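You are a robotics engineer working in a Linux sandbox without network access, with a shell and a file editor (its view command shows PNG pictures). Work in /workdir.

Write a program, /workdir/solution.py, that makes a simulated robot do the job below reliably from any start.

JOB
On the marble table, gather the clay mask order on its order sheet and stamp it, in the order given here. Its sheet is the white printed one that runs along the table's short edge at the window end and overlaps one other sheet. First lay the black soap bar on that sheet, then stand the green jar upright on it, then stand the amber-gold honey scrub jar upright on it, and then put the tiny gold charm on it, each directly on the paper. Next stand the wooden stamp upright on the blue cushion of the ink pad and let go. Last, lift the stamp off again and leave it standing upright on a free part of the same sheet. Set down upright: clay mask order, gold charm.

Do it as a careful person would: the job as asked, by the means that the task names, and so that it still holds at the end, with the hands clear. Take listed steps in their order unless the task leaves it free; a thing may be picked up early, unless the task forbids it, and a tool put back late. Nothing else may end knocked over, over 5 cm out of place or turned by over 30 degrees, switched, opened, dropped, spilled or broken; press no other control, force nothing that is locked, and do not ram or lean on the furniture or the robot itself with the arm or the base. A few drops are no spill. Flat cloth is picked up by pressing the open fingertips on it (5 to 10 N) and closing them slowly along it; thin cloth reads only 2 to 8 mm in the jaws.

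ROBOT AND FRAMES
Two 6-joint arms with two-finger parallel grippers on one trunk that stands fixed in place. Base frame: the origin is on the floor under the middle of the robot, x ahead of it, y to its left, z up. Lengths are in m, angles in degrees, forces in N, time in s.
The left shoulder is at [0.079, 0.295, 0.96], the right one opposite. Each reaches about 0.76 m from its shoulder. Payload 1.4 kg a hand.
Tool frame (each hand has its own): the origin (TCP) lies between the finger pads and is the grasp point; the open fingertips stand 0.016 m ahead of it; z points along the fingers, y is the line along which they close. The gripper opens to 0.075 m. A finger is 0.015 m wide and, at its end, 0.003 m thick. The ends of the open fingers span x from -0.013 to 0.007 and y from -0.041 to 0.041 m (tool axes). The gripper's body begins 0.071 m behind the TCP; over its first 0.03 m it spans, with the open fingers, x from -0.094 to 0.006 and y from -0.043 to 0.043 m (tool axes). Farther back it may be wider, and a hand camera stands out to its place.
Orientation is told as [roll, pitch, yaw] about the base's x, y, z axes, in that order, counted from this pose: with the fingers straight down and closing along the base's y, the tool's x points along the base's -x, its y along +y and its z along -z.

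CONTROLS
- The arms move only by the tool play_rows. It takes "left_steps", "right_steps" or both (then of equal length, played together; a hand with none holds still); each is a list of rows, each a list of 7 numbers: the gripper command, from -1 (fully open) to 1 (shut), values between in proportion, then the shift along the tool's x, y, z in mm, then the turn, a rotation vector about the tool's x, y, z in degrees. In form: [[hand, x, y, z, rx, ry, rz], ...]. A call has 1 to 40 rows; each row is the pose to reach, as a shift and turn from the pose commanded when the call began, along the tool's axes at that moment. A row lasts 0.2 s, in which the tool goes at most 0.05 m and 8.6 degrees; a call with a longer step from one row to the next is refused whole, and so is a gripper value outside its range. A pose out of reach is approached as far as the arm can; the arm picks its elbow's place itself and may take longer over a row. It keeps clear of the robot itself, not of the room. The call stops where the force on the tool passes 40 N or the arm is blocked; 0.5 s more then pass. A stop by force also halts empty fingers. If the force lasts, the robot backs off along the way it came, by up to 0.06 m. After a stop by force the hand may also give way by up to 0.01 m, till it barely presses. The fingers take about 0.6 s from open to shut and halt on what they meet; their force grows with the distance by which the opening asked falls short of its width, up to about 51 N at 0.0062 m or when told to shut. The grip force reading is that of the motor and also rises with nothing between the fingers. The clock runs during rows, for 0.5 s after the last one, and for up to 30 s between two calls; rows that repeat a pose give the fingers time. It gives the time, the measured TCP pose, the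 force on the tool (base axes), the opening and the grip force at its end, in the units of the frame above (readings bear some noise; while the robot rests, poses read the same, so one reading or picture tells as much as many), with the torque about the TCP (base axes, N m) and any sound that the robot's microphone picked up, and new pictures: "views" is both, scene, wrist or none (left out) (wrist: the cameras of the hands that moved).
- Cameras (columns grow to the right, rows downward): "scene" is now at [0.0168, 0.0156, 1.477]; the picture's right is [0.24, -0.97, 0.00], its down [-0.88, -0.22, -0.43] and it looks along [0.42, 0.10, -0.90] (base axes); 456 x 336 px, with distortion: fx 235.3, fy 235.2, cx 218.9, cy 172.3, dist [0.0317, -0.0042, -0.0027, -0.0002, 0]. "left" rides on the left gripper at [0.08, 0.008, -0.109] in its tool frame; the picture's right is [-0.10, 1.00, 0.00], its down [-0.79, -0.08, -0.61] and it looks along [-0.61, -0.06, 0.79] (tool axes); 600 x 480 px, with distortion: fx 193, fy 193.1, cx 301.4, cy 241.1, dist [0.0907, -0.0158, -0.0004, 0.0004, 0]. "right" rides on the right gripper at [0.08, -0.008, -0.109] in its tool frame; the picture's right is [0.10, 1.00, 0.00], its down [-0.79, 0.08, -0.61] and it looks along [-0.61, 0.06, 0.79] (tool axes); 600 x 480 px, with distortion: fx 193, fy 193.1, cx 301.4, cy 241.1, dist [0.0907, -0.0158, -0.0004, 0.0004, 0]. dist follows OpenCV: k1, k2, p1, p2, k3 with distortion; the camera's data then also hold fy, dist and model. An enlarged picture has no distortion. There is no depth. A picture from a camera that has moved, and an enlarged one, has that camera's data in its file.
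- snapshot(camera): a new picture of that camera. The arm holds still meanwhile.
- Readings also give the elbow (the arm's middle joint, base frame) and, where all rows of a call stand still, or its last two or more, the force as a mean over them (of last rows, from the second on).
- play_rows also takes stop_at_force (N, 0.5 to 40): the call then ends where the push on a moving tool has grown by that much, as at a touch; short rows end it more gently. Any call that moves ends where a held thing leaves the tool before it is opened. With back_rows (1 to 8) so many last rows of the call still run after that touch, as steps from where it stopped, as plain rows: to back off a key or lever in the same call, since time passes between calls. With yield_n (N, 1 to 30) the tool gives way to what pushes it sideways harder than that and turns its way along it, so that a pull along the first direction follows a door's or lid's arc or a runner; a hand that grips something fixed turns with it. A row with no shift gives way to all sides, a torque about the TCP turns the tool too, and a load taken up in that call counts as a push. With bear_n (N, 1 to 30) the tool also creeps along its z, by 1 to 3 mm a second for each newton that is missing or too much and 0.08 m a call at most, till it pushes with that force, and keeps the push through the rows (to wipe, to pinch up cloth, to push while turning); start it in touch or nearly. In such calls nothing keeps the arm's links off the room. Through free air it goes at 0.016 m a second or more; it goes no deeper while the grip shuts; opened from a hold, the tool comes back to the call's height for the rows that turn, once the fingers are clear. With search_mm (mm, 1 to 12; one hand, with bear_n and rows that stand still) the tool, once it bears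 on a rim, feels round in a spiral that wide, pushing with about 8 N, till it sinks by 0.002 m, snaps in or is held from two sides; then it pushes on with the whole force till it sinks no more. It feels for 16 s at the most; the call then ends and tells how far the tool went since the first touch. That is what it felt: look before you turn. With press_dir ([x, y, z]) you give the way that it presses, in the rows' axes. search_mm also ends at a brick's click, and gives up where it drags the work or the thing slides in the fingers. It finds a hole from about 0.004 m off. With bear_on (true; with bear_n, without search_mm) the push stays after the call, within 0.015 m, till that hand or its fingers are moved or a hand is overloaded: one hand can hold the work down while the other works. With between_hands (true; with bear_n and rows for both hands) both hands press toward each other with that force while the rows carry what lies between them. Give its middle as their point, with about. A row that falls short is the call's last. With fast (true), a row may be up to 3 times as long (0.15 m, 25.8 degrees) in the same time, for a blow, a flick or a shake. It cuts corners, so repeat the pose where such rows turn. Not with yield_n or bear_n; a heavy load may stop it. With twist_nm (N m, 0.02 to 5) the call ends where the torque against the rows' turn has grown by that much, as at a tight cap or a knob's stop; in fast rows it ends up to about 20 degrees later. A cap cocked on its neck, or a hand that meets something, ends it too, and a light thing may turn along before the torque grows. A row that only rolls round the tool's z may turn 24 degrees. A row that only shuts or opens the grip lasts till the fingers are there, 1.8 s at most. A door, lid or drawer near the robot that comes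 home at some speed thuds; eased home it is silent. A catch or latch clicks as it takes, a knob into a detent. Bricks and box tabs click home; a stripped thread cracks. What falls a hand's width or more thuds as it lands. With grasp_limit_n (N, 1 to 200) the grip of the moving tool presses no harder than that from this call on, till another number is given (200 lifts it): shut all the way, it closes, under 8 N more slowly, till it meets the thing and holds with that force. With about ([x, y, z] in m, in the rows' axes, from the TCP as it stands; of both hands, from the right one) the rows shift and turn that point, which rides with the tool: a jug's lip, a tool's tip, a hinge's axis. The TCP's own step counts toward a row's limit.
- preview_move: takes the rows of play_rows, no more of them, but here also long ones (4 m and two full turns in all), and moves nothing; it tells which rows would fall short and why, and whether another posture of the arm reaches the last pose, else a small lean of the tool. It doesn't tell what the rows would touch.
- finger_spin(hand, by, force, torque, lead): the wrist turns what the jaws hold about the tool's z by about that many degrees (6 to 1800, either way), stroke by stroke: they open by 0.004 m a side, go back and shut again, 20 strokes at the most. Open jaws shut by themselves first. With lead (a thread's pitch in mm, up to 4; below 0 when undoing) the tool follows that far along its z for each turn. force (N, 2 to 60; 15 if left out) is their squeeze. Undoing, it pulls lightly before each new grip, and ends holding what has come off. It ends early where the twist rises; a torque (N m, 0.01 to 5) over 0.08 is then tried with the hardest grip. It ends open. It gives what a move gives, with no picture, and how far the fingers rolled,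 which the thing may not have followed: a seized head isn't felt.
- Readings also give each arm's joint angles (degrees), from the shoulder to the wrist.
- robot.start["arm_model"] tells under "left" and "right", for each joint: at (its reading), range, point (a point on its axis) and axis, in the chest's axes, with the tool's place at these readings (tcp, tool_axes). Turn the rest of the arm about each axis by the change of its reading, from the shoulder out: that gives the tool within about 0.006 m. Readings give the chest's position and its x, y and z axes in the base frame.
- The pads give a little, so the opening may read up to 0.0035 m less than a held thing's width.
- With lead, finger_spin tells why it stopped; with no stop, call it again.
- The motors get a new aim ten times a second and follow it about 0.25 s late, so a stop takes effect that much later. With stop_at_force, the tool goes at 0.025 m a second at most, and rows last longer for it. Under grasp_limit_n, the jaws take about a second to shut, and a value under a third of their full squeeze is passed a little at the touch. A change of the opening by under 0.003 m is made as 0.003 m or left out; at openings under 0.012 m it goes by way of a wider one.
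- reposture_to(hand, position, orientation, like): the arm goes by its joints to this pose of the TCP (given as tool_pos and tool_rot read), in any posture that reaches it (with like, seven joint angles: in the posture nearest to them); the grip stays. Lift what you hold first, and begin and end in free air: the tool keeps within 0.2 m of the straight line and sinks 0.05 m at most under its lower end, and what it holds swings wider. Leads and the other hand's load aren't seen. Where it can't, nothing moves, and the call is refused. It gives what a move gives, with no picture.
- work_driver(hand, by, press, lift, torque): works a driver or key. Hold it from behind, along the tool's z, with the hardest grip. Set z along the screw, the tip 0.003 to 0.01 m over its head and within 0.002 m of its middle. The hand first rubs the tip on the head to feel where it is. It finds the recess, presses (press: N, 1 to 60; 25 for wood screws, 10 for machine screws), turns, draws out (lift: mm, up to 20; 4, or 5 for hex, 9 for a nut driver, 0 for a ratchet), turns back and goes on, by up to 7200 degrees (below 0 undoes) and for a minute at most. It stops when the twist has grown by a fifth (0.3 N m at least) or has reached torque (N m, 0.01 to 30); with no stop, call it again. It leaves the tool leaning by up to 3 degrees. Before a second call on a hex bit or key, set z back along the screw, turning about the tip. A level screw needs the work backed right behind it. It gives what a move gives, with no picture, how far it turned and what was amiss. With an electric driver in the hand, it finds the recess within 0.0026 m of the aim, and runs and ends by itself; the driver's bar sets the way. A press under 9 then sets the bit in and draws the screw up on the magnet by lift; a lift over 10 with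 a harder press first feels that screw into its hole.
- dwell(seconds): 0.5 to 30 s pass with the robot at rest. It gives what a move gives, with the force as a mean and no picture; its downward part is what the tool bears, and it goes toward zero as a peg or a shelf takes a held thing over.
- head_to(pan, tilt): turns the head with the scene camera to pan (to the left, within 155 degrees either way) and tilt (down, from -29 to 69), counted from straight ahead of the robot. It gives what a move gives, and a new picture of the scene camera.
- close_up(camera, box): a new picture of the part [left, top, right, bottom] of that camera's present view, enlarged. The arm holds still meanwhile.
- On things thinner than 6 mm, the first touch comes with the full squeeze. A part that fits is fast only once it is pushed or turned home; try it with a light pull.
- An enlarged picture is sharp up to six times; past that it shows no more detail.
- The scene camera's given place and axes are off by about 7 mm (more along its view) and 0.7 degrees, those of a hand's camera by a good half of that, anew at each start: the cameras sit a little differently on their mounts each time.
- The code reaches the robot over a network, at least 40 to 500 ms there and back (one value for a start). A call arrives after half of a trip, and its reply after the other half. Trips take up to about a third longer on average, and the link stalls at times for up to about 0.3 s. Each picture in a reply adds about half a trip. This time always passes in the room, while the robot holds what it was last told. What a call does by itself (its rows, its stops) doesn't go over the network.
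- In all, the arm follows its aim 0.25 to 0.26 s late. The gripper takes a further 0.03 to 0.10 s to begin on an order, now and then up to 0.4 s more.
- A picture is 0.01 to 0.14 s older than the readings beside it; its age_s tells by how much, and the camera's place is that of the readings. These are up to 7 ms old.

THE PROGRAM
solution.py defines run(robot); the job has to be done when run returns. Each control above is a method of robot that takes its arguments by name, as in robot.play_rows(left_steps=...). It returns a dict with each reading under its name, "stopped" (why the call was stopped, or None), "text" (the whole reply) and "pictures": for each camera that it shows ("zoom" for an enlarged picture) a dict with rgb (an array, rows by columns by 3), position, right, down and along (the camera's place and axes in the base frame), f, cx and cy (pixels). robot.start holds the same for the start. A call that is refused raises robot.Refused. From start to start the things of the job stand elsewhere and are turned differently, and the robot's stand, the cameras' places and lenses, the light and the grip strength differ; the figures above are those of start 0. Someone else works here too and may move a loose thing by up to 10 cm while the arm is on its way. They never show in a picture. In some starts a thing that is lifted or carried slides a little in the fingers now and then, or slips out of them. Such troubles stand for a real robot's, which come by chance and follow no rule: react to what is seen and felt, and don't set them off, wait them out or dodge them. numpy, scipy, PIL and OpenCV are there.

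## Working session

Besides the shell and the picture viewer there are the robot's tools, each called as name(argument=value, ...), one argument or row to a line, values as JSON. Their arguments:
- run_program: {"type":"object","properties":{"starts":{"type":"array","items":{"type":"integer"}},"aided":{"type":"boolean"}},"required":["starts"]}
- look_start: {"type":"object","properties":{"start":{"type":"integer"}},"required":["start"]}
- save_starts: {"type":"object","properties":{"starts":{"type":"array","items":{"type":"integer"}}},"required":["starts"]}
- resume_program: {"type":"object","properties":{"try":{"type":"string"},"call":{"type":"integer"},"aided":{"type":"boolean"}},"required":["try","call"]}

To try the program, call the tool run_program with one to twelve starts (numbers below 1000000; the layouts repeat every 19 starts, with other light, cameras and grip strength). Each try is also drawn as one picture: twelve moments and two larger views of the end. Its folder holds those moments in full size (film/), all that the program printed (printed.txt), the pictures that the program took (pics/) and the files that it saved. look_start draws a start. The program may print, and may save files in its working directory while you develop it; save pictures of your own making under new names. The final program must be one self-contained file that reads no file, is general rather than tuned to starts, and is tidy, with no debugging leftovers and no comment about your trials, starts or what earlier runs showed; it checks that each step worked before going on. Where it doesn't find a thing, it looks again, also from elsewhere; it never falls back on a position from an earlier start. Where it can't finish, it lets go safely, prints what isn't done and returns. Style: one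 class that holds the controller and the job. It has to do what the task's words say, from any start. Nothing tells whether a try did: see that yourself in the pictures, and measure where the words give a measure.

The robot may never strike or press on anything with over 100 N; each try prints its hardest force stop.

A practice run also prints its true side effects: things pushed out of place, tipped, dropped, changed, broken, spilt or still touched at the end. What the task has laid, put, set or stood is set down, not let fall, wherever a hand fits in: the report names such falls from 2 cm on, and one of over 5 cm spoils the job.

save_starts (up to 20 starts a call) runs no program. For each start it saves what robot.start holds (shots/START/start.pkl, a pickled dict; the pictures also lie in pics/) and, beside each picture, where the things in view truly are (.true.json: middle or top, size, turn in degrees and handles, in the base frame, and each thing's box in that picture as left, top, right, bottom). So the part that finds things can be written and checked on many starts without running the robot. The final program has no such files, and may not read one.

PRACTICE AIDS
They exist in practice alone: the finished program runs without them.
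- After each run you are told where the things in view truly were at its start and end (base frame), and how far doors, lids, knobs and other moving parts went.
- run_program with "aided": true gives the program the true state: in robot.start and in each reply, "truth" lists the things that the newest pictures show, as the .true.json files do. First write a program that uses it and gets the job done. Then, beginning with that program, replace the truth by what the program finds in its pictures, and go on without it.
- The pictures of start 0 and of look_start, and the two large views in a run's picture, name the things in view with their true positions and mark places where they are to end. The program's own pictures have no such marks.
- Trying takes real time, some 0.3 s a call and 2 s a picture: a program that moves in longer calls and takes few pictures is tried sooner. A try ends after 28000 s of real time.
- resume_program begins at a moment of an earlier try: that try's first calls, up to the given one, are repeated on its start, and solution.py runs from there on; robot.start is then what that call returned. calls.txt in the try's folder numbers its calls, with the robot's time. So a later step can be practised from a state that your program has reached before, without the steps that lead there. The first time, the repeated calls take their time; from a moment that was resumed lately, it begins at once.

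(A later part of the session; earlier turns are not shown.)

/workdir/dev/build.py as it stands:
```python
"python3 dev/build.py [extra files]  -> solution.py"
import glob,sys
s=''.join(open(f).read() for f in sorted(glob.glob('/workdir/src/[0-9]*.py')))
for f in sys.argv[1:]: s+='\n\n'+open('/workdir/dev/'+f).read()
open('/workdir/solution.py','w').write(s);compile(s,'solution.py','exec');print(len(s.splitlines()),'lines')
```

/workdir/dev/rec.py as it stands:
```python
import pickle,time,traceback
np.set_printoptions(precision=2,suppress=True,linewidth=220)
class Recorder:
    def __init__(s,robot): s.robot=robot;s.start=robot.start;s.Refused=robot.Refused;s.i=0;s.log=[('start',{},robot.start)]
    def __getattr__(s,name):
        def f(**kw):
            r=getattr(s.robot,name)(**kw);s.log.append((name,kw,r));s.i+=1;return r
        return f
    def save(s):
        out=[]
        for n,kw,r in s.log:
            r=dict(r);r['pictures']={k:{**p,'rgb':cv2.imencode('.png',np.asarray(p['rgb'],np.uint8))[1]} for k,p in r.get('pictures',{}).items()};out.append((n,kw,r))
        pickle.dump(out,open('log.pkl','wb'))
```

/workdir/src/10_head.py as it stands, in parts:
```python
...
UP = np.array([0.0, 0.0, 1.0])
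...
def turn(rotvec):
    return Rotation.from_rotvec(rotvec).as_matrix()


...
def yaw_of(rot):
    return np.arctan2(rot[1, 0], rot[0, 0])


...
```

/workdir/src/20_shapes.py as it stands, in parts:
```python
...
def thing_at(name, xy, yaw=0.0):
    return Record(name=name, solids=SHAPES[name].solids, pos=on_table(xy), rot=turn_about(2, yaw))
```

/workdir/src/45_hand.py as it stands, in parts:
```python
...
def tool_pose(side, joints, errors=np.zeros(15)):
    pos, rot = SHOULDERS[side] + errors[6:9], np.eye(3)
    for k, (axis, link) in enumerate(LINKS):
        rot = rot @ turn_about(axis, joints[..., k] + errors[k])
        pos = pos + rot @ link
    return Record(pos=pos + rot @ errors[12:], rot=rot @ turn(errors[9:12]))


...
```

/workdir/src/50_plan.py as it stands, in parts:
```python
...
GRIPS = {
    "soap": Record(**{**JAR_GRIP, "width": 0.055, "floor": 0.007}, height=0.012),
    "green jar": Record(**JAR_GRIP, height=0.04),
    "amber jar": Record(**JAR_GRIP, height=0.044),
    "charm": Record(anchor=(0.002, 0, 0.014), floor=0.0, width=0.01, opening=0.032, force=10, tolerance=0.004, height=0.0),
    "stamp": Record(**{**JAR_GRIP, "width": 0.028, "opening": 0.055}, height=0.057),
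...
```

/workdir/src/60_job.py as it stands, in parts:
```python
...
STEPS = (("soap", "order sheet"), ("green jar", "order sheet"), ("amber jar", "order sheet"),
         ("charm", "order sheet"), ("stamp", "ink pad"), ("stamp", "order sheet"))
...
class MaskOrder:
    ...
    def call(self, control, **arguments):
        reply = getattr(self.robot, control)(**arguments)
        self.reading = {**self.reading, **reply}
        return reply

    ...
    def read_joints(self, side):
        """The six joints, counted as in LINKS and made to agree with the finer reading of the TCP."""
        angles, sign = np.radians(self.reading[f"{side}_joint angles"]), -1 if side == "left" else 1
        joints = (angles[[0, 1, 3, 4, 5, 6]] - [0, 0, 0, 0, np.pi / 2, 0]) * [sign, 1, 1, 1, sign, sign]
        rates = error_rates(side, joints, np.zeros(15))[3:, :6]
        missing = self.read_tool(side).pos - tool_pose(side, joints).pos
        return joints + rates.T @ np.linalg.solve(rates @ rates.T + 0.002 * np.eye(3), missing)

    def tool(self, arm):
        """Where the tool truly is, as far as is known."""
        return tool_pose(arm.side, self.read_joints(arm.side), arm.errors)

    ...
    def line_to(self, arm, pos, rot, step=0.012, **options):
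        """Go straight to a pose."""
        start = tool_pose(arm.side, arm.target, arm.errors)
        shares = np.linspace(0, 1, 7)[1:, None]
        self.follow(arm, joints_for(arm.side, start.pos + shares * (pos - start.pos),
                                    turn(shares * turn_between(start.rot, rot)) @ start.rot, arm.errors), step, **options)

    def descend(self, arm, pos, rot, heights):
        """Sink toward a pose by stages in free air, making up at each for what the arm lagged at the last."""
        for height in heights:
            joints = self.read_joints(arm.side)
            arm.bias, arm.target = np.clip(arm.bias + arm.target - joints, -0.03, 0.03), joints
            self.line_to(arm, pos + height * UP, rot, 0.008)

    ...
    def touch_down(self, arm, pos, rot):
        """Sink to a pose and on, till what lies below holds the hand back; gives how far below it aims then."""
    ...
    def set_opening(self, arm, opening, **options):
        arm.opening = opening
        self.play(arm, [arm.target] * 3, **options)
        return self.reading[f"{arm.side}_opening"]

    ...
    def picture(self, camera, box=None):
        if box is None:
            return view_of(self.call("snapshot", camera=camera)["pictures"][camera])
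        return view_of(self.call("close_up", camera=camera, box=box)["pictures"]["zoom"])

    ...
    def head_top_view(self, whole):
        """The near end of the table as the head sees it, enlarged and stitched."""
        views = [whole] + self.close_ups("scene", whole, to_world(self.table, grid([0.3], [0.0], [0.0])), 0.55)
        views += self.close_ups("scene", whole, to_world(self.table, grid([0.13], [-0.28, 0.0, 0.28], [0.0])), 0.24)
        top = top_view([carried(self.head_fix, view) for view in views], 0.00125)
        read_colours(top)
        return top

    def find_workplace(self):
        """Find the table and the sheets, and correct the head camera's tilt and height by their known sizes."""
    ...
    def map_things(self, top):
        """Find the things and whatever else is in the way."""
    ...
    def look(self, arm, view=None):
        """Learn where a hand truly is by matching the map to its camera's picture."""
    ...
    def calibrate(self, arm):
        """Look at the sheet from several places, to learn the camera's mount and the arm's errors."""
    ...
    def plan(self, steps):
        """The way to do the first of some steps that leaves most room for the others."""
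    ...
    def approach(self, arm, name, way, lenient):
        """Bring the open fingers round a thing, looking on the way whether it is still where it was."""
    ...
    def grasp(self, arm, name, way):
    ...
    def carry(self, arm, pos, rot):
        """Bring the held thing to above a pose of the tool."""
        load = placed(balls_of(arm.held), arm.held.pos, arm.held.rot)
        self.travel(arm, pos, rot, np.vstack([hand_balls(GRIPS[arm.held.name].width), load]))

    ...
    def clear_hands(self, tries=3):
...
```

run_program(
  starts=[29,37],
  aided=true,
)

```text
start 29: the program ran to its end; ended at 181 s after 94 calls; force stops 0; side effects: soap bar is still touched; picture: runs/030_start29/film.png
truly, at the start (base frame, m): soap bar middle [0.676, -0.276, 0.772], turned -176.0 degrees; clay mask order sheet middle [0.563, 0.021, 0.76], its own corners [[0.536, 0.201, 0.76], [0.385, 0.055, 0.76], [0.591, -0.159, 0.76], [0.742, -0.013, 0.76]], 100% lying open; clay mask jar middle [0.46, -0.092, 0.784], turned -135.0 degrees; scrub jar middle [0.396, -0.028, 0.786], turned -135.0 degrees; rubber stamp middle [0.46, 0.199, 0.798], turned -129.0 degrees; ink pad top [0.268, 0.114, 0.774], turned -98.0 degrees; ink pad middle [0.304, 0.109, 0.768], turned -98.0 degrees; jar lid middle [0.396, -0.028, 0.809], turned -135.0 degrees; jar lid middle [0.46, -0.092, 0.805], turned -135.0 degrees; jar lid middle [0.456, 0.336, 0.807], turned -120.0 degrees; cream jar middle [0.456, 0.336, 0.785], turned -120.0 degrees
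truly, at the end (base frame, m): soap bar middle [0.673, -0.274, 0.772], turned -177.0 degrees; clay mask order sheet middle [0.563, 0.021, 0.76], its own corners [[0.536, 0.201, 0.76], [0.385, 0.055, 0.76], [0.591, -0.159, 0.76], [0.742, -0.013, 0.76]], 100% lying open; clay mask jar middle [0.46, -0.092, 0.784], turned -135.0 degrees; scrub jar middle [0.396, -0.028, 0.786], turned -135.0 degrees; rubber stamp middle [0.46, 0.199, 0.798], turned -129.0 degrees; ink pad top [0.268, 0.114, 0.774], turned -98.0 degrees; packed mailer middle [0.855, -0.196, 0.782], turned -135.0 degrees; jar lid middle [0.46, -0.092, 0.805], turned -135.0 degrees; jar lid middle [0.456, 0.336, 0.807], turned -120.0 degrees; cream jar middle [0.456, 0.336, 0.785], turned -120.0 degrees; bath salts order sheet middle [0.715, 0.09, 0.76], its own corners [[0.68, -0.089, 0.76], [0.894, 0.117, 0.76], [0.749, 0.268, 0.76], [0.535, 0.062, 0.76]], 100% lying open; jar lid middle [0.396, -0.028, 0.809], turned -135.0 degrees; ink pad middle [0.304, 0.109, 0.768], turned -98.0 degrees
[-0.002, '54.6/22.4', '54.9/4.5', '54.9/4.6', '54.9/5.1', '70.0/0.1']
[-0.001, '54.6/22.2', '54.9/4.9', '54.9/4.6', '54.9/5.0', '70.0/0.0']
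[0, '54.3/24.0', '54.9/4.7', '54.9/1.0', '54.9/1.3', '70.0/0.1']
[0.0005, '54.3/21.3', '54.9/5.0', '54.9/0.8', '54.9/0.9', '70.0/0.0']
[0.001, '54.3/21.1', '54.9/5.3', '55.7/0.1', '55.7/0.1', '69.7/0.0']
[0.0015, '54.3/21.9', '54.9/5.6', '55.2/1.2', '54.9/0.8', '70.0/0.0']
[0.002, '54.3/21.3', '54.9/4.4', '55.7/0.0', '55.7/0.0', '69.7/0.1']
[1, '54.9/1.5', '54.9/1.3', '54.9/1.1']
[2, '54.6/5.6', '54.9/5.2', '54.9/4.9']
[4, '54.6/5.8', '54.6/6.5', '54.9/4.9']
[8, '54.6/10.5', '54.6/10.3', '54.9/4.8']
[12, '54.6/10.1', '54.6/9.4', '54.9/5.0']
[0.058, '57.7/0.1', '58.2/0.0']
[0.056, '56.3/0.0', '56.3/0.0']
[0.055, '55.2/0.0', '55.2/0.0']
Giving up: the right arm stopped: stopped in row 3 (right hand): the held thing left the tool; the commanded pose is now the measured one.
Not done: the soap onto the order sheet.
Not done: the green jar onto the order sheet.
Not done: the amber jar onto the order sheet.
Not done: the charm onto the order sheet.
Not done: the stamp onto the ink pad.
Not done: the stamp onto the order sheet.

start 37: the program ran to its end; ended at 204 s after 104 calls; force stops 0; side effects: none; picture: runs/030_start37/film.png
truly, at the start (base frame, m): soap bar middle [0.528, -0.204, 0.772], turned -104.0 degrees; clay mask order sheet middle [0.663, 0.016, 0.76], its own corners [[0.771, 0.163, 0.76], [0.561, 0.167, 0.76], [0.555, -0.13, 0.76], [0.765, -0.134, 0.76]], 100% lying open; clay mask jar middle [0.51, 0.01, 0.784], turned 180.0 degrees; scrub jar middle [0.51, 0.1, 0.786], turned 180.0 degrees; small gold charm middle [0.546, -0.103, 0.769], turned -133.0 degrees; rubber stamp middle [0.661, 0.315, 0.798], turned 21.0 degrees; ink pad top [0.5, 0.292, 0.774], turned -89.0 degrees; jar lid middle [0.51, 0.1, 0.809],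 turned 180.0 degrees; ink pad middle [0.536, 0.293, 0.768], turned -89.0 degrees; jar lid middle [0.51, 0.01, 0.805], turned 180.0 degrees
truly, at the end (base frame, m): soap bar middle [0.526, -0.203, 0.772], turned -104.0 degrees; clay mask order sheet middle [0.663, 0.016, 0.76], its own corners [[0.771, 0.163, 0.76], [0.561, 0.167, 0.76], [0.555, -0.13, 0.76], [0.765, -0.134, 0.76]], 100% lying open; clay mask jar middle [0.51, 0.01, 0.784], turned 180.0 degrees; scrub jar middle [0.51, 0.1, 0.786], turned 180.0 degrees; small gold charm middle [0.546, -0.103, 0.769], turned -133.0 degrees; rubber stamp middle [0.661, 0.315, 0.798], turned 21.0 degrees; ink pad top [0.5, 0.292, 0.774], turned -89.0 degrees; jar lid middle [0.51, 0.01, 0.805], turned 180.0 degrees; packed mailer middle [0.716, -0.344, 0.782], turned 180.0 degrees; jar lid middle [0.51, 0.1, 0.809], turned 180.0 degrees; bath salts order sheet middle [0.819, -0.042, 0.76], its own corners [[0.668, -0.144, 0.76], [0.965, -0.15, 0.76], [0.969, 0.06, 0.76], [0.672, 0.066, 0.76]], 100% lying open; ink pad middle [0.536, 0.293, 0.768], turned -89.0 degrees
[-0.002, '54.7/22.2', '55.0/5.9', '55.0/5.5', '55.0/5.9', '70.1/0.0']
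[-0.001, '54.7/20.5', '55.0/5.4', '55.0/5.3', '55.0/5.6', '70.1/0.1']
[0, '54.7/21.0', '55.0/6.1', '55.0/1.1', '55.0/0.9', '70.1/0.1']
[0.0005, '54.7/20.9', '55.0/5.3', '55.0/0.6', '55.0/0.7', '70.1/0.1']
[0.001, '54.7/21.0', '55.0/5.7', '55.0/0.8', '55.0/1.2', '70.1/0.1']
[0.0015, '54.7/21.1', '55.0/6.5', '55.0/0.9', '55.0/1.1', '70.1/0.1']
[0.002, '54.7/21.1', '55.0/5.5', '55.0/1.0', '55.0/0.1', '70.1/0.1']
[1, '55.0/4.0', '55.0/4.1', '55.0/3.9']
[2, '55.0/6.5', '55.0/6.0', '55.0/5.5']
[4, '55.0/5.9', '55.0/5.9', '55.0/5.3']
[8, '55.0/5.9', '55.0/5.9', '55.0/5.9']
[12, '54.7/15.0', '54.7/15.0', '55.0/5.2']
[0.058, '57.9/0.1', '57.6/0.0']
[0.056, '55.7/0.1', '55.7/0.0']
[0.055, '55.0/2.4', '55.0/1.9']
[0.054, '55.0/11.2', '55.0/7.1']
[0.053, '54.7/16.3', '54.7/21.8']
[0.052, '54.7/27.0', '54.7/27.6']
[0.05, '54.4/43.6', '54.4/43.8']
```

```bash
cd /workdir; cat > dev/x_soap3.py <<'EOF'
VARIANTS=['slack','slackpress']
N=40;SD=0.03
class Debug(Debug):
    def true(s,n='soap bar'):
        t=[t for t in s.reading['truth'] if t['name']==n][0];return np.array(t['centre']),t.get('yaw'),t.get('tilt')
    def st(s):
        b=s.true();return f"{b[0][2]*1000-772:.0f}/{min(b[2],180-b[2])}"
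    def soft(s,f,*a,**k):
        try: return f(*a,**k)
        except RuntimeError as e:
            s.a+='L' if 'left the tool' in str(e) else f'!{e}!'
    def variant(s,v,arm,pos,rot):
        depth=s.touch_down(arm,pos,rot);s.a=s.st();arm.held=None;W=arm.side+'_opening'
        s.soft(s.set_opening,arm,0.0,grasp_limit_n=1)
        s.soft(s.set_opening,arm,s.reading[W]+0.0005);s.a+=' '+s.st()
        if v=='slackpress': s.soft(s.press,arm,pos,rot,depth+0.006)
        s.call('dwell',seconds=2);s.a+=' '+s.st();before=s.true()
        s.soft(s.set_opening,arm,s.reading[W]+0.005)
        arm.target=s.read_joints(arm.side);s.set_opening(arm,0.075)
        return before
    def work(s):
        s.clear_hands();s.map_things(s.find_workplace())
        s.calibrate(s.arms[1]);s.arms=s.arms[1:];arm=s.arms[0];rng=np.random.default_rng(int(s.table.pos[0]*1e6));n=0;out={v:[] for v in VARIANTS};first=None
        try:
          while n<N:
            way=s.plan(STEPS[:1])
            if first is None: first=way
            else: way.pos,way.rot,way.place,way.yaw=way.grip_pos+(first.place-s.things['soap'].pos),way.grip_rot,first.place,yaw_of(s.things['soap'].rot)
            s.approach(arm,'soap',way,True);s.grasp(arm,'soap',way);s.carry(arm,way.pos,way.rot);s.look(arm);held=arm.held;off=None
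            for k in range(10):
                v=VARIANTS[n%len(VARIANTS)];n+=1
                rot=turn(rng.normal(0,SD,3)*[1,1,0.5])@way.rot;pos=way.pos+np.append(rng.normal(0,0.002,2),0)
                p0=None;before=s.variant(v,arm,pos,rot)
                after=s.true();d=np.linalg.norm((after[0]-before[0])[:2])*1000
                out[v].append(s.a+f">{d:.0f}"+(f"T{after[2]}" if abs(after[2]-before[2])>10 else ''))
                s.things['soap']=thing_at('soap',way.place,way.yaw)
                if off is None: off=(s.tool(arm).pos-after[0])[:2]
                if d>7 or 5<after[2]<175 or k==9: break
                p=np.append(after[0][:2]+off,way.pos[2]);s.descend(arm,p,way.rot,[0.006,0.001]);s.set_opening(arm,0.0,grasp_limit_n=25);s.things.pop('soap');arm.held=held
                s.line_to(arm,p+0.025*UP,way.rot)
            if 20<after[2]<160: break
            s.clear_hands();s.map_things(s.head_top_view(s.picture('scene')))
        except Exception as e: print(repr(e))
        for v in out: print(v,' | '.join(out[v]))
        s.done=list(STEPS)
def run(robot):
    J=Debug(Recorder(robot));J.run()
EOF
python3 dev/build.py rec.py dbg.py x_soap3.py
```

```text
1475 lines
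```

run_program(
  starts=[29,37],
  aided=true,
)

```text
start 29: the program ran to its end; ended at 406 s after 226 calls; force stops 0; side effects: soap bar is still touched; picture: runs/031_start29/film.png
truly, at the start (base frame, m): soap bar middle [0.676, -0.276, 0.772], turned -176.0 degrees; clay mask order sheet middle [0.563, 0.021, 0.76], its own corners [[0.536, 0.201, 0.76], [0.385, 0.055, 0.76], [0.591, -0.159, 0.76], [0.742, -0.013, 0.76]], 100% lying open; clay mask jar middle [0.46, -0.092, 0.784], turned -135.0 degrees; scrub jar middle [0.396, -0.028, 0.786], turned -135.0 degrees; rubber stamp middle [0.46, 0.199, 0.798], turned -129.0 degrees; ink pad top [0.268, 0.114, 0.774], turned -98.0 degrees; ink pad middle [0.304, 0.109, 0.768], turned -98.0 degrees; jar lid middle [0.396, -0.028, 0.809], turned -135.0 degrees; jar lid middle [0.46, -0.092, 0.805], turned -135.0 degrees; jar lid middle [0.456, 0.336, 0.807], turned -120.0 degrees; cream jar middle [0.456, 0.336, 0.785], turned -120.0 degrees
truly, at the end (base frame, m): soap bar middle [0.618, -0.044, 0.772], turned 144.0 degrees; clay mask order sheet middle [0.574, 0.032, 0.76], its own corners [[0.553, 0.213, 0.76], [0.397, 0.073, 0.76], [0.595, -0.148, 0.76], [0.752, -0.008, 0.76]], 100% lying open; clay mask jar middle [0.46, -0.092, 0.784], turned -135.0 degrees; scrub jar middle [0.396, -0.028, 0.786], turned -135.0 degrees; small gold charm middle [0.571, -0.224, 0.769], turned -38.0 degrees; rubber stamp middle [0.46, 0.199, 0.798], turned -129.0 degrees; ink pad top [0.268, 0.114, 0.774], turned -98.0 degrees; jar lid middle [0.46, -0.092, 0.805], turned -135.0 degrees; jar lid middle [0.396, -0.028, 0.809], turned -135.0 degrees; bath salts order sheet middle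 [0.727, 0.1, 0.76], its own corners [[0.709, -0.081, 0.761], [0.903, 0.143, 0.76], [0.744, 0.281, 0.76], [0.55, 0.056, 0.76]], 100% lying open; packed mailer middle [0.855, -0.196, 0.782], turned -135.0 degrees; jar lid middle [0.456, 0.336, 0.807], turned -120.0 degrees; cream jar middle [0.456, 0.336, 0.785], turned -120.0 degrees; ink pad middle [0.304, 0.109, 0.768], turned -98.0 degrees; placemat middle [0.692, 0.329, 0.762], its own corners [[0.608, 0.551, 0.762], [0.544, 0.325, 0.762], [0.62, 0.102, 0.763], [0.817, 0.323, 0.762]], 100% lying open; packed mailer middle [1.004, 0.054, 0.803], turned -135.0 degrees
RuntimeError('the soap is not where it was')
slack 3/3 0/0 0/0>0 | 2/2 0/0 4/9>1 | 3/4 0/0 0/0>1 | 1/2 0/0 3/5>0 | 1/1 0/0 0/0>0 | 2/2 0/0 0/0>6
slackpress 2/3 0/0 0/0>5 | 1/1 0/0 0/0>5 | 1/2 0/0 0/0>7 | 1/1 0/0 0/0>9 | 2/3 0/0 1/1>0 | 1/1 0/0 0/0>8

start 37: the program ran to its end; ended at 434 s after 229 calls; force stops 0; side effects: soap bar tipped; order is still touched; picture: runs/031_start37/film.png
truly, at the start (base frame, m): soap bar middle [0.528, -0.204, 0.772], turned -104.0 degrees; clay mask order sheet middle [0.663, 0.016, 0.76], its own corners [[0.771, 0.163, 0.76], [0.561, 0.167, 0.76], [0.555, -0.13, 0.76], [0.765, -0.134, 0.76]], 100% lying open; clay mask jar middle [0.51, 0.01, 0.784], turned 180.0 degrees; scrub jar middle [0.51, 0.1, 0.786], turned 180.0 degrees; small gold charm middle [0.546, -0.103, 0.769], turned -133.0 degrees; rubber stamp middle [0.661, 0.315, 0.798], turned 21.0 degrees; ink pad top [0.5, 0.292, 0.774], turned -89.0 degrees; jar lid middle [0.51, 0.1, 0.809], turned 180.0 degrees; ink pad middle [0.536, 0.293, 0.768], turned -89.0 degrees; jar lid middle [0.51, 0.01, 0.805], turned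 180.0 degrees
truly, at the end (base frame, m): soap bar middle [0.674, -0.036, 0.788], turned 168.0 degrees; clay mask order sheet middle [0.653, 0.005, 0.76], its own corners [[0.765, 0.149, 0.76], [0.555, 0.158, 0.76], [0.542, -0.139, 0.76], [0.752, -0.148, 0.76]], 100% lying open; clay mask jar middle [0.51, 0.01, 0.784], turned 180.0 degrees; scrub jar middle [0.51, 0.1, 0.786], turned 180.0 degrees; small gold charm middle [0.535, -0.101, 0.769], turned -125.0 degrees; rubber stamp middle [0.661, 0.315, 0.798], turned 21.0 degrees; ink pad top [0.5, 0.292, 0.774], turned -89.0 degrees; jar lid middle [0.51, 0.01, 0.805], turned 180.0 degrees; jar lid middle [0.51, 0.1, 0.809], turned 180.0 degrees; bath salts order sheet middle [0.819, -0.04, 0.76], its own corners [[0.666, -0.14, 0.76], [0.963, -0.151, 0.76], [0.971, 0.059, 0.76], [0.674, 0.07, 0.76]], 100% lying open; packed mailer middle [0.716, -0.344, 0.782], turned 180.0 degrees; ink pad middle [0.536, 0.293, 0.768], turned -89.0 degrees; placemat middle [0.971, 0.143, 0.762], its own corners [[1.07, 0.359, 0.762], [0.864, 0.245, 0.762], [0.76, 0.034, 0.762], [1.056, 0.05, 0.762]], 100% lying open; cream jar middle [0.81, 0.315, 0.785], turned -165.0 degrees; jar lid middle [0.81, 0.315, 0.807], turned -165.0 degrees; packed mailer middle [0.998, -0.272, 0.803], turned 180.0 degrees
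RuntimeError('the right arm stopped: row 1 steps farther than a row can; nothing moved')
slack 0/0 0/0 0/0>0 | 3/4 0/0 1/0>0 | 2/4 0/0 1/0>1 | 2/2 0/0 0/0>0 | 1/2 0/0 0/0>0 | 4/5 0/0 0/0>0 | 0/0 0/0 0/0>1
slackpress 2/2 0/0 0/0>0 | 1/1 0/0 0/0>0 | 1/2 0/0 0/0>0 | 0/0 0/0 0/0>1 | 1/1 0/0 0/0>0 | 2/3 0/0 0/0>3
```

View /workdir/runs/031_start37/film.png

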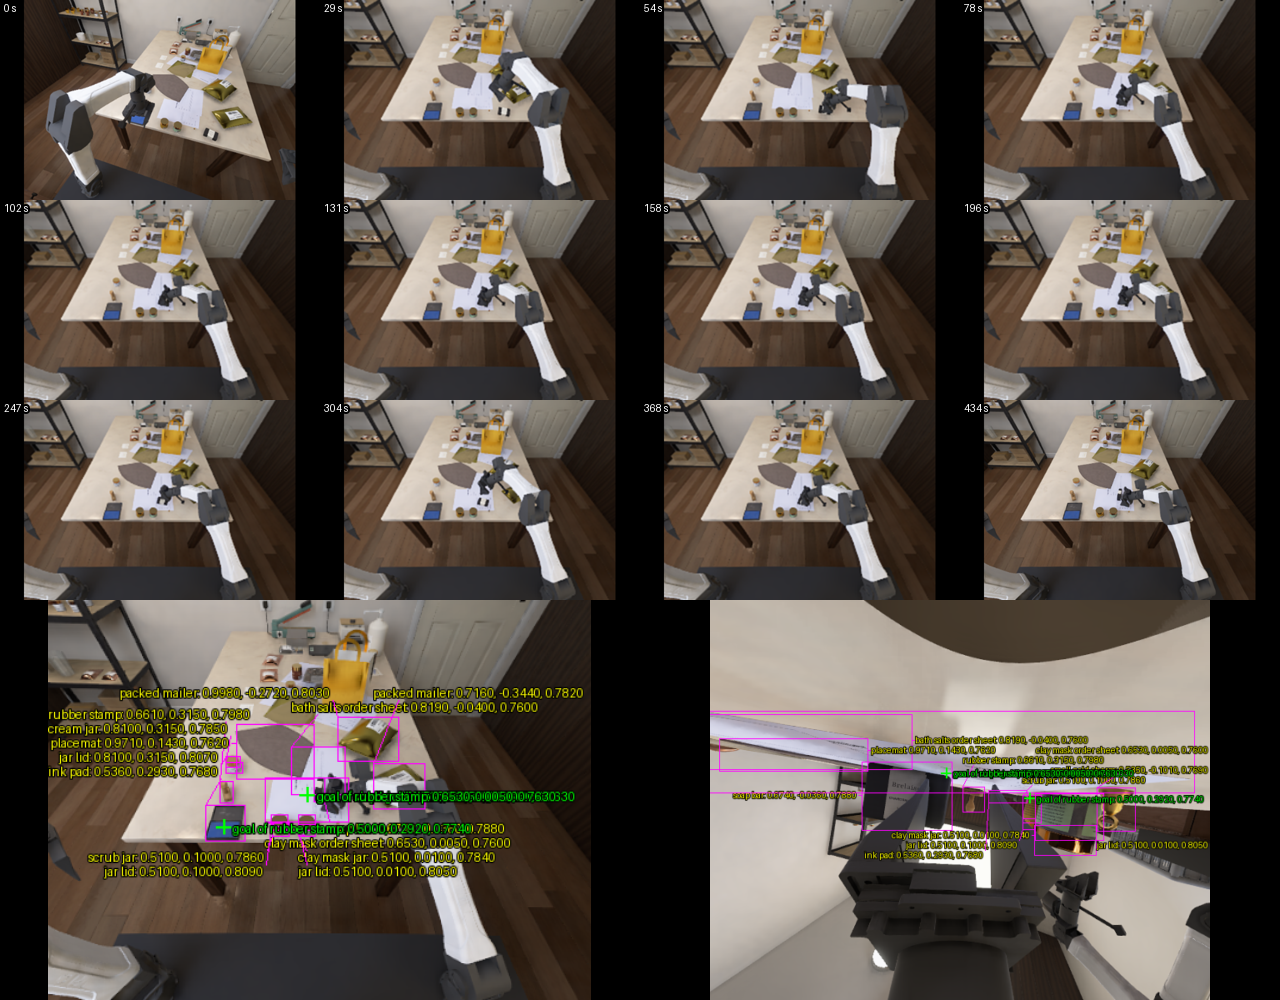

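```bash
cd /workdir; tail -22 runs/031_start37/calls.txt | cut -c1-260; ls runs/031_start37 runs/031_start37/film
```

```text
207 392.5 s play_rows
208 394.8 s play_rows
209 396.4 s play_rows
210 398.4 s play_rows
211 401.0 s play_rows
212 403.8 s dwell
213 405.3 s play_rows
214 406.7 s play_rows
215 408.3 s play_rows
216 409.7 s play_rows
217 412.1 s play_rows
218 413.9 s play_rows
219 415.8 s play_rows
220 417.4 s play_rows
221 419.2 s play_rows
222 421.0 s play_rows
223 422.6 s play_rows
224 424.0 s play_rows
225 426.2 s play_rows
226 428.3 s play_rows
227 431.1 s dwell
228 433.1 s play_rows
runs/031_start37:
calls.txt
film
film.png
pics
printed.txt
solution.py

runs/031_start37/film:
00_0s.png
01_29s.png
02_54s.png
03_78s.png
04_102s.png
05_131s.png
06_158s.png
07_196s.png
08_247s.png
09_304s.png
10_368s.png
11_434s.png
```

```bash
cd /workdir; cat > dev/x_soap3.py <<'EOF'
VARIANTS=['A','B']
N=40;SD=0.025
GRIPS['soap'].floor=0.01
class Debug(Debug):
    def true(s,n='soap bar'):
        t=[t for t in s.reading['truth'] if t['name']==n][0];return np.array(t['centre']),t.get('yaw'),t.get('tilt')
    def st(s):
        b=s.true();return f"{b[0][2]*1000-772:.0f}/{min(b[2],180-b[2])}"
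    def soft(s,f,*a,**k):
        try: return f(*a,**k)
        except RuntimeError as e:
            s.a+='L' if 'left the tool' in str(e) else f'!{e}!'
    def variant(s,v,arm,pos,rot):
        depth=s.touch_down(arm,pos,rot);s.a=s.st();arm.held=None;W=arm.side+'_opening';z0=s.tool(arm).pos[2]
        if v=='B':
            q=s.read_joints(arm.side);gap=np.linalg.norm(tool_pose(arm.side,q).pos-tool_pose(arm.side,arm.target).pos)
            arm.target=q+(arm.target-q)*min(1,0.004/gap)
        s.soft(s.set_opening,arm,s.reading[W]+0.0008);s.a+=' '+s.st()+f"d{(z0-s.tool(arm).pos[2])*1000:.0f}";before=s.true()
        s.soft(s.set_opening,arm,s.reading[W]+0.008)
        t=s.tool(arm);arm.target=s.read_joints(arm.side);arm.opening=0.075;s.line_to(arm,t.pos+0.012*UP,t.rot)
        return before
    def work(s):
        s.clear_hands();s.map_things(s.find_workplace())
        s.calibrate(s.arms[1]);s.arms=s.arms[1:];arm=s.arms[0];rng=np.random.default_rng(int(s.table.pos[0]*1e6));n=0;out={v:[] for v in VARIANTS};first=None;fails=0
        while n<N and fails<4:
          try:
            way=s.plan(STEPS[:1])
            if first is None: first=way
            else: way.pos,way.rot,way.place,way.yaw=way.grip_pos+(first.place-s.things['soap'].pos),way.grip_rot,first.place,yaw_of(s.things['soap'].rot)
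            s.approach(arm,'soap',way,True);s.grasp(arm,'soap',way);s.carry(arm,way.pos,way.rot);s.look(arm);held=arm.held;off=(s.tool(arm).pos-s.true()[0])[:2]
            for k in range(10):
                v=VARIANTS[n%len(VARIANTS)];n+=1
                rot=turn(rng.normal(0,SD,3)*[1,1,0.5])@way.rot;pos=way.pos+np.append(rng.normal(0,0.002,2),0)
                before=s.variant(v,arm,pos,rot)
                after=s.true();d=np.linalg.norm((after[0]-before[0])[:2])*1000
                out[v].append(s.a+f">{d:.0f}"+(f"T{after[2]}" if abs(after[2]-before[2])>10 else ''))
                s.things['soap']=thing_at('soap',way.place,way.yaw)
                if d>7 or 5<after[2]<175 or k==9: break
                p=np.append(after[0][:2]+off,way.pos[2]);s.descend(arm,p,way.rot,[0.006,0.001]);s.set_opening(arm,0.0,grasp_limit_n=25);s.things.pop('soap');arm.held=held
                s.line_to(arm,p+0.025*UP,way.rot)
            if 20<after[2]<160: break
          except Exception as e: print(repr(e),getattr(s,'a',''));fails+=1
          s.clear_hands();s.map_things(s.head_top_view(s.picture('scene')))
        for v in out: print(v,' | '.join(out[v]))
        s.done=list(STEPS)
def run(robot):
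    J=Debug(Recorder(robot));J.run()
EOF
python3 dev/build.py rec.py dbg.py x_soap3.py
```

```text
1475 lines
```

run_program(
  starts=[29,37,28],
  aided=true,
)

```text
start 29: the program ran to its end; ended at 162 s after 89 calls; force stops 0; side effects: soap bar tipped; picture: runs/032_start29/film.png
truly, at the start (base frame, m): soap bar middle [0.676, -0.276, 0.772], turned -176.0 degrees; clay mask order sheet middle [0.563, 0.021, 0.76], its own corners [[0.536, 0.201, 0.76], [0.385, 0.055, 0.76], [0.591, -0.159, 0.76], [0.742, -0.013, 0.76]], 100% lying open; clay mask jar middle [0.46, -0.092, 0.784], turned -135.0 degrees; scrub jar middle [0.396, -0.028, 0.786], turned -135.0 degrees; rubber stamp middle [0.46, 0.199, 0.798], turned -129.0 degrees; ink pad top [0.268, 0.114, 0.774], turned -98.0 degrees; ink pad middle [0.304, 0.109, 0.768], turned -98.0 degrees; jar lid middle [0.396, -0.028, 0.809], turned -135.0 degrees; jar lid middle [0.46, -0.092, 0.805], turned -135.0 degrees; jar lid middle [0.456, 0.336, 0.807], turned -120.0 degrees; cream jar middle [0.456, 0.336, 0.785], turned -120.0 degrees
truly, at the end (base frame, m): soap bar middle [0.584, -0.05, 0.788], turned 147.0 degrees; clay mask order sheet middle [0.562, 0.026, 0.76], its own corners [[0.542, 0.207, 0.76], [0.385, 0.067, 0.76], [0.582, -0.155, 0.76], [0.739, -0.015, 0.76]], 100% lying open; clay mask jar middle [0.46, -0.092, 0.784], turned -135.0 degrees; scrub jar middle [0.396, -0.028, 0.786], turned -135.0 degrees; small gold charm middle [0.571, -0.224, 0.769], turned -38.0 degrees; rubber stamp middle [0.46, 0.199, 0.798], turned -129.0 degrees; ink pad top [0.268, 0.114, 0.774], turned -98.0 degrees; jar lid middle [0.46, -0.092, 0.805], turned -135.0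 degrees; jar lid middle [0.396, -0.028, 0.809], turned -135.0 degrees; bath salts order sheet middle [0.714, 0.09, 0.76], its own corners [[0.678, -0.089, 0.76], [0.894, 0.116, 0.76], [0.749, 0.268, 0.76], [0.534, 0.064, 0.76]], 100% lying open; packed mailer middle [0.855, -0.196, 0.782], turned -135.0 degrees; jar lid middle [0.456, 0.336, 0.807], turned -120.0 degrees; ink pad middle [0.304, 0.109, 0.768], turned -98.0 degrees; cream jar middle [0.456, 0.336, 0.785], turned -120.0 degrees; placemat middle [0.692, 0.329, 0.762], its own corners [[0.608, 0.551, 0.762], [0.544, 0.325, 0.762], [0.62, 0.102, 0.763], [0.817, 0.323, 0.762]], 100% lying open; packed mailer middle [1.004, 0.054, 0.803], turned -135.0 degrees
A 0/0 0/0d2>0 | 2/2 0/0d3>0 | 0/1 0/0d6>0
B 0/0 0/0d4>0 | 1/2 0/0d1>0 | 2/3 0/0d3>13T90

start 37: the program ran to its end; ended at 944 s after 527 calls; force stops 0; side effects: none; picture: runs/032_start37/film.png
truly, at the start (base frame, m): soap bar middle [0.528, -0.204, 0.772], turned -104.0 degrees; clay mask order sheet middle [0.663, 0.016, 0.76], its own corners [[0.771, 0.163, 0.76], [0.561, 0.167, 0.76], [0.555, -0.13, 0.76], [0.765, -0.134, 0.76]], 100% lying open; clay mask jar middle [0.51, 0.01, 0.784], turned 180.0 degrees; scrub jar middle [0.51, 0.1, 0.786], turned 180.0 degrees; small gold charm middle [0.546, -0.103, 0.769], turned -133.0 degrees; rubber stamp middle [0.661, 0.315, 0.798], turned 21.0 degrees; ink pad top [0.5, 0.292, 0.774], turned -89.0 degrees; jar lid middle [0.51, 0.1, 0.809], turned 180.0 degrees; ink pad middle [0.536, 0.293, 0.768], turned -89.0 degrees; jar lid middle [0.51, 0.01, 0.805], turned 180.0 degrees
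truly, at the end (base frame, m): soap bar middle [0.604, -0.083, 0.772], turned -117.0 degrees; clay mask order sheet middle [0.681, -0.016, 0.76], its own corners [[0.784, 0.134, 0.76], [0.574, 0.131, 0.76], [0.578, -0.166, 0.76], [0.788, -0.163, 0.76]], 100% lying open; clay mask jar middle [0.51, 0.01, 0.784], turned 180.0 degrees; scrub jar middle [0.51, 0.1, 0.786], turned 180.0 degrees; small gold charm middle [0.546, -0.103, 0.769], turned -133.0 degrees; rubber stamp middle [0.661, 0.315, 0.798], turned 21.0 degrees; ink pad top [0.5, 0.292, 0.774], turned -89.0 degrees; ink pad middle [0.536, 0.293, 0.768], turned -89.0 degrees
A 1/1 0/0d1>0 | 1/0 0/0d5>0 | 1/2 0/0d5>0 | 1/2 0/0d7>0 | 1/2 0/0d2>0 | 1/1 0/0d3>0 | 1/2 0/0d-1>0 | 0/0 0/0d-1>0 | 0/0 0/0d-0>0 | 3/4 0/0d-0>0 | 1/1 0/0d5>0 | 1/2 0/0d4>0 | 1/1 0/0d-0>0 | 0/0 0/0d-1>0 | 1/2 1/2d3>0 | 1/2 0/0d3>0 | 1/2 0/0d1>0 | 2/3 0/0d5>0 | 1/1 0/0d-1>0 | 2/3 0/0d-1>0
B 1/1 0/0d-2>0 | 1/1 0/0d1>0 | 1/1 0/0d0>0 | 1/1 0/0d0>0 | 2/2 0/0d-1>2 | 2/2 0/0d0>0 | 1/1 0/0d2>0 | 0/0 0/0d0>0 | 2/3 0/0d1>0 | 0/0 0/0d-0>1 | 0/0 0/0d1>0 | 1/2 0/0d-0>0 | 2/3 0/0d-0>1 | 1/2 0/0d2>0 | 2/4 0/0d0>0 | 2/3 0/0d0>0 | 2/2 0/0d2>0 | 2/3 0/0d0>0 | 1/2 0/0d2>0 | 2/3 0/0d2>0

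start 28: the program ran to its end; ended at 548 s after 330 calls; force stops 0; side effects: soap bar tipped; soap bar was dropped, not set down; soap bar was let fall 6 cm into its place; picture: runs/032_start28/film.png
truly, at the start (base frame, m): soap bar middle [0.656, -0.205, 0.772], turned 170.0 degrees; clay mask order sheet middle [0.563, 0.092, 0.76], its own corners [[0.536, 0.271, 0.76], [0.385, 0.126, 0.76], [0.591, -0.088, 0.76], [0.742, 0.058, 0.76]], 100% lying open; clay mask jar middle [0.46, -0.021, 0.784], turned -135.0 degrees; scrub jar middle [0.396, 0.042, 0.786], turned -135.0 degrees; small gold charm middle [0.555, -0.09, 0.769], turned 61.0 degrees; rubber stamp middle [0.367, 0.306, 0.798], turned 80.0 degrees; ink pad top [0.319, 0.156, 0.774], turned 57.0 degrees; jar lid middle [0.396, 0.042, 0.809], turned -135.0 degrees; ink pad middle [0.289, 0.176, 0.768], turned 57.0 degrees; jar lid middle [0.46, -0.021, 0.805], turned -135.0 degrees; jar lid middle [0.456, 0.407, 0.807], turned -120.0 degrees; cream jar middle [0.456, 0.407, 0.785], turned -120.0 degrees
truly, at the end (base frame, m): soap bar middle [0.799, 0.04, 0.788], turned -45.0 degrees; clay mask order sheet middle [0.574, 0.104, 0.76], its own corners [[0.568, 0.286, 0.76], [0.401, 0.159, 0.76], [0.58, -0.078, 0.76], [0.747, 0.049, 0.76]], 100% lying open; clay mask jar middle [0.46, -0.021, 0.784], turned -135.0 degrees; scrub jar middle [0.396, 0.042, 0.786], turned -135.0 degrees; rubber stamp middle [0.367, 0.306, 0.798], turned 80.0 degrees; ink pad top [0.319, 0.156, 0.774], turned 57.0 degrees; jar lid middle [0.396, 0.042, 0.809], turned -135.0 degrees; jar lid middle [0.46, -0.021, 0.805], turned -135.0 degrees; ink pad middle [0.289, 0.176, 0.768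], turned 57.0 degrees; bath salts order sheet middle [0.732, 0.168, 0.76], its own corners [[0.716, -0.013, 0.76], [0.909, 0.213, 0.76], [0.749, 0.349, 0.76], [0.556, 0.123, 0.76]], 100% lying open; cream jar middle [0.456, 0.407, 0.785], turned -120.0 degrees; jar lid middle [0.456, 0.407, 0.807], turned -120.0 degrees; placemat middle [0.692, 0.399, 0.762], its own corners [[0.608, 0.622, 0.762], [0.544, 0.395, 0.762], [0.62, 0.173, 0.763], [0.817, 0.394, 0.762]], 100% lying open
A 1/2 0/0d3>0 | 1/2 0/0d-0>0 | 2/2 0/0d1>0 | 1/2 0/0d0>0 | 2/2 0/0d2>0 | 2/3 0/0d1>0 | 2/3 0/0d-1>0 | 1/1 0/0d-1>0 | 1/1 0/0d4>0 | 3/3 0/0d5>0 | 1/1 0/0d0>0 | 0/0 0/0d0>1
B 2/3 0/0d-0>1 | 1/1 0/0d-2>0 | 1/1 0/0d1>0 | 1/2 17/48d-1>5T180 | 0/0 0/0d-1>0 | 1/1 0/0d0>0 | 2/2 0/0d0>0 | 2/2 0/0d-2>0 | 2/3 4/9d-3>1 | 3/3 2/3d-1>0 | 0/0 0/0d-0>3 | 16/90 16/90d-0>0
```

```bash
cd /workdir; sed -i "s/^VARIANTS=.*/VARIANTS=['A']/; s/SD=0.025/SD=0.02/" dev/x_soap3.py; python3 dev/build.py rec.py dbg.py x_soap3.py
```

```text
1475 lines
```

run_program(
  starts=[29,33,28,32],
  aided=true,
)

```text
start 29: the program ran to its end; ended at 110 s after 56 calls; force stops 0; side effects: soap bar tipped; picture: runs/033_start29/film.png
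truly, at the start (base frame, m): soap bar middle [0.676, -0.276, 0.772], turned -176.0 degrees; clay mask order sheet middle [0.563, 0.021, 0.76], its own corners [[0.536, 0.201, 0.76], [0.385, 0.055, 0.76], [0.591, -0.159, 0.76], [0.742, -0.013, 0.76]], 100% lying open; clay mask jar middle [0.46, -0.092, 0.784], turned -135.0 degrees; scrub jar middle [0.396, -0.028, 0.786], turned -135.0 degrees; rubber stamp middle [0.46, 0.199, 0.798], turned -129.0 degrees; ink pad top [0.268, 0.114, 0.774], turned -98.0 degrees; ink pad middle [0.304, 0.109, 0.768], turned -98.0 degrees; jar lid middle [0.396, -0.028, 0.809], turned -135.0 degrees; jar lid middle [0.46, -0.092, 0.805], turned -135.0 degrees; jar lid middle [0.456, 0.336, 0.807], turned -120.0 degrees; cream jar middle [0.456, 0.336, 0.785], turned -120.0 degrees
truly, at the end (base frame, m): soap bar middle [0.594, -0.065, 0.788], turned 127.0 degrees; clay mask order sheet middle [0.562, 0.022, 0.76], its own corners [[0.531, 0.201, 0.76], [0.383, 0.053, 0.76], [0.593, -0.157, 0.76], [0.741, -0.008, 0.76]], 100% lying open; clay mask jar middle [0.46, -0.092, 0.784], turned -135.0 degrees; scrub jar middle [0.396, -0.028, 0.786], turned -135.0 degrees; small gold charm middle [0.571, -0.224, 0.769], turned -38.0 degrees; rubber stamp middle [0.46, 0.199, 0.798], turned -129.0 degrees; ink pad top [0.268, 0.114, 0.774], turned -98.0 degrees; jar lid middle [0.46, -0.092, 0.805], turned -135.0 degrees; jar lid middle [0.396, -0.028, 0.809], turned -135.0 degrees; bath salts order sheet middle [0.715, 0.09, 0.76], its own corners [[0.681, -0.089, 0.76], [0.894, 0.117, 0.76], [0.749, 0.268, 0.76], [0.535, 0.062, 0.76]], 100% lying open; packed mailer middle [0.855, -0.196, 0.782], turned -135.0 degrees; jar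 lid middle [0.456, 0.336, 0.807], turned -120.0 degrees; ink pad middle [0.304, 0.109, 0.768], turned -98.0 degrees; cream jar middle [0.456, 0.336, 0.785], turned -120.0 degrees; placemat middle [0.692, 0.329, 0.762], its own corners [[0.608, 0.551, 0.762], [0.544, 0.325, 0.762], [0.62, 0.102, 0.763], [0.817, 0.323, 0.762]], 100% lying open; packed mailer middle [1.004, 0.054, 0.803], turned -135.0 degrees
A 2/3 0/0d0>0 | 1/1 0/0d2>6 | 1/2 16/90d6>0

start 33: the program ran to its end; ended at 166 s after 78 calls; force stops 0; side effects: soap bar tipped; picture: runs/033_start33/film.png
truly, at the start (base frame, m): soap bar middle [0.69, -0.313, 0.772], turned 134.0 degrees; clay mask order sheet middle [0.599, -0.014, 0.76], its own corners [[0.571, 0.165, 0.76], [0.42, 0.02, 0.76], [0.626, -0.194, 0.76], [0.777, -0.048, 0.76]], 100% lying open; clay mask jar middle [0.495, -0.127, 0.784], turned -135.0 degrees; scrub jar middle [0.431, -0.064, 0.786], turned -135.0 degrees; rubber stamp middle [0.416, 0.25, 0.798], turned 125.0 degrees; ink pad top [0.244, 0.153, 0.774], turned -105.0 degrees; ink pad middle [0.279, 0.144, 0.768], turned -105.0 degrees; jar lid middle [0.431, -0.064, 0.809], turned -135.0 degrees; jar lid middle [0.491, 0.301, 0.807], turned -120.0 degrees; cream jar middle [0.491, 0.301, 0.785], turned -120.0 degrees; jar lid middle [0.495, -0.127, 0.805], turned -135.0 degrees
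truly, at the end (base frame, m): soap bar middle [0.775, -0.178, 0.783], turned -14.0 degrees; clay mask order sheet middle [0.6, -0.015, 0.76], its own corners [[0.571, 0.165, 0.76], [0.421, 0.019, 0.76], [0.628, -0.194, 0.76], [0.779, -0.048, 0.76]], 100% lying open; clay mask jar middle [0.495, -0.127, 0.784], turned -135.0 degrees; scrub jar middle [0.431, -0.064, 0.786], turned -135.0 degrees; small gold charm middle [0.701, -0.18, 0.769], turned 96.0 degrees; rubber stamp middle [0.416, 0.25, 0.798], turned 125.0 degrees; ink pad top [0.244, 0.153, 0.774], turned -105.0 degrees; jar lid middle [0.491, 0.301, 0.807], turned -120.0 degrees; cream jar middle [0.491, 0.301, 0.785], turned -120.0 degrees; ink pad middle [0.279, 0.144, 0.768], turned -105.0 degrees
RuntimeError('the soap is not where it was') 3/3 11/17d-1
RuntimeError('the soap is not where it was') 3/3 11/17d-1
RuntimeError('the soap is not where it was') 3/3 11/17d-1
RuntimeError('the soap is not where it was') 3/3 11/17d-1
A 3/3 11/17d-1>0

start 28: the program ran to its end; ended at 222 s after 141 calls; force stops 0; side effects: soap bar tipped; picture: runs/033_start28/film.png
truly, at the start (base frame, m): soap bar middle [0.656, -0.205, 0.772], turned 170.0 degrees; clay mask order sheet middle [0.563, 0.092, 0.76], its own corners [[0.536, 0.271, 0.76], [0.385, 0.126, 0.76], [0.591, -0.088, 0.76], [0.742, 0.058, 0.76]], 100% lying open; clay mask jar middle [0.46, -0.021, 0.784], turned -135.0 degrees; scrub jar middle [0.396, 0.042, 0.786], turned -135.0 degrees; small gold charm middle [0.555, -0.09, 0.769], turned 61.0 degrees; rubber stamp middle [0.367, 0.306, 0.798], turned 80.0 degrees; ink pad top [0.319, 0.156, 0.774], turned 57.0 degrees; jar lid middle [0.396, 0.042,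 0.809], turned -135.0 degrees; ink pad middle [0.289, 0.176, 0.768], turned 57.0 degrees; jar lid middle [0.46, -0.021, 0.805], turned -135.0 degrees; jar lid middle [0.456, 0.407, 0.807], turned -120.0 degrees; cream jar middle [0.456, 0.407, 0.785], turned -120.0 degrees
truly, at the end (base frame, m): soap bar middle [0.533, 0.174, 0.772], turned -28.0 degrees; clay mask order sheet middle [0.572, 0.109, 0.76], its own corners [[0.553, 0.29, 0.76], [0.395, 0.151, 0.76], [0.591, -0.072, 0.76], [0.749, 0.067, 0.76]], 100% lying open; clay mask jar middle [0.46, -0.021, 0.784], turned -135.0 degrees; scrub jar middle [0.396, 0.042, 0.786], turned -135.0 degrees; rubber stamp middle [0.367, 0.306, 0.798], turned 80.0 degrees; ink pad top [0.319, 0.156, 0.774], turned 57.0 degrees; jar lid middle [0.456, 0.407, 0.807], turned -120.0 degrees; cream jar middle [0.456, 0.407, 0.785], turned -120.0 degrees; ink pad middle [0.289, 0.176, 0.768], turned 57.0 degrees
AttributeError("'NoneType' object has no attribute 'grip_pos'") 0/0 0/0d0
AttributeError("'NoneType' object has no attribute 'grip_pos'") 0/0 0/0d0
AttributeError("'NoneType' object has no attribute 'grip_pos'") 0/0 0/0d0
AttributeError("'NoneType' object has no attribute 'grip_pos'") 0/0 0/0d0
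A 1/1 0/0d0>0 | 1/1 0/0d4>0 | 2/3 0/0d3>0 | 1/1 0/0d-0>0 | 1/0 0/0d0>0 | 2/2 0/0d3>0 | 3/6 1/0d2>1 | 0/0 0/0d0>17

start 32: the program ran to its end; ended at 485 s after 240 calls; force stops 0; side effects: soap bar tipped; picture: runs/033_start32/film.png
truly, at the start (base frame, m): soap bar middle [0.638, -0.256, 0.772], turned -93.0 degrees; clay mask order sheet middle [0.563, 0.021, 0.76], its own corners [[0.536, 0.201, 0.76], [0.385, 0.055, 0.76], [0.591, -0.159, 0.76], [0.742, -0.013, 0.76]], 100% lying open; clay mask jar middle [0.46, -0.092, 0.784], turned -135.0 degrees; scrub jar middle [0.396, -0.028, 0.786], turned -135.0 degrees; small gold charm middle [0.542, -0.151, 0.769], turned 60.0 degrees; rubber stamp middle [0.432, 0.158, 0.798], turned -120.0 degrees; ink pad top [0.32, 0.086, 0.774], turned 50.0 degrees; ink pad middle [0.292, 0.109, 0.768], turned 50.0 degrees; jar lid middle [0.396, -0.028, 0.809], turned -135.0 degrees; jar lid middle [0.456, 0.336, 0.807], turned -120.0 degrees; jar lid middle [0.46, -0.092, 0.805], turned -135.0 degrees; cream jar middle [0.456, 0.336, 0.785], turned -120.0 degrees
truly, at the end (base frame, m): soap bar middle [0.59, -0.049, 0.8], turned 167.0 degrees; clay mask order sheet middle [0.558, -0.007, 0.76], its own corners [[0.564, 0.175, 0.76], [0.389, 0.059, 0.76], [0.553, -0.189, 0.76], [0.728, -0.073, 0.76]], 100% lying open; clay mask jar middle [0.46, -0.092, 0.784], turned -135.0 degrees; scrub jar middle [0.396, -0.028, 0.786], turned -135.0 degrees; small gold charm middle [0.52, -0.149, 0.769], turned 44.0 degrees; rubber stamp middle [0.432, 0.158, 0.798], turned -120.0 degrees; ink pad top [0.32, 0.086, 0.774], turned 50.0 degrees; jar lid middle [0.46, -0.092, 0.805], turned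 -135.0 degrees; jar lid middle [0.396, -0.028, 0.809], turned -135.0 degrees; bath salts order sheet middle [0.715, 0.09, 0.76], its own corners [[0.681, -0.089, 0.76], [0.895, 0.118, 0.76], [0.748, 0.268, 0.76], [0.535, 0.062, 0.76]], 100% lying open; packed mailer middle [0.855, -0.196, 0.782], turned -135.0 degrees; ink pad middle [0.292, 0.109, 0.768], turned 50.0 degrees; jar lid middle [0.456, 0.336, 0.807], turned -120.0 degrees; cream jar middle [0.456, 0.336, 0.785], turned -120.0 degrees; placemat middle [0.692, 0.329, 0.762], its own corners [[0.608, 0.551, 0.762], [0.544, 0.325, 0.762], [0.62, 0.102, 0.762], [0.817, 0.323, 0.762]], 100% lying open; packed mailer middle [1.004, 0.054, 0.803], turned -135.0 degrees
RuntimeError('the right arm stopped: stopped in row 4 (right hand): the held thing left the tool; the commanded pose is now the measured one') 2/2 0/0d3
RuntimeError('the right arm stopped: stopped in row 4 (right hand): the held thing left the tool; the commanded pose is now the measured one') 2/3 0/0d2
A 2/2 0/0d3>0 | 3/4 0/0d3>0 | 1/2 0/0d4>1 | 0/1 0/0d1>0 | 1/1 0/0d2>0 | 0/1 0/0d0>0 | 0/0 0/0d1>0 | 0/0 0/0d4>0 | 2/2 0/0d3>7 | 1/0 0/0d-0>0 | 2/3 0/0d2>0 | 2/2 0/0d-1>0 | 1/1 0/0d6>0 | 0/0 0/0d5>0 | 1/2 0/0d-1>0 | 2/2 28/90d3>0
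```

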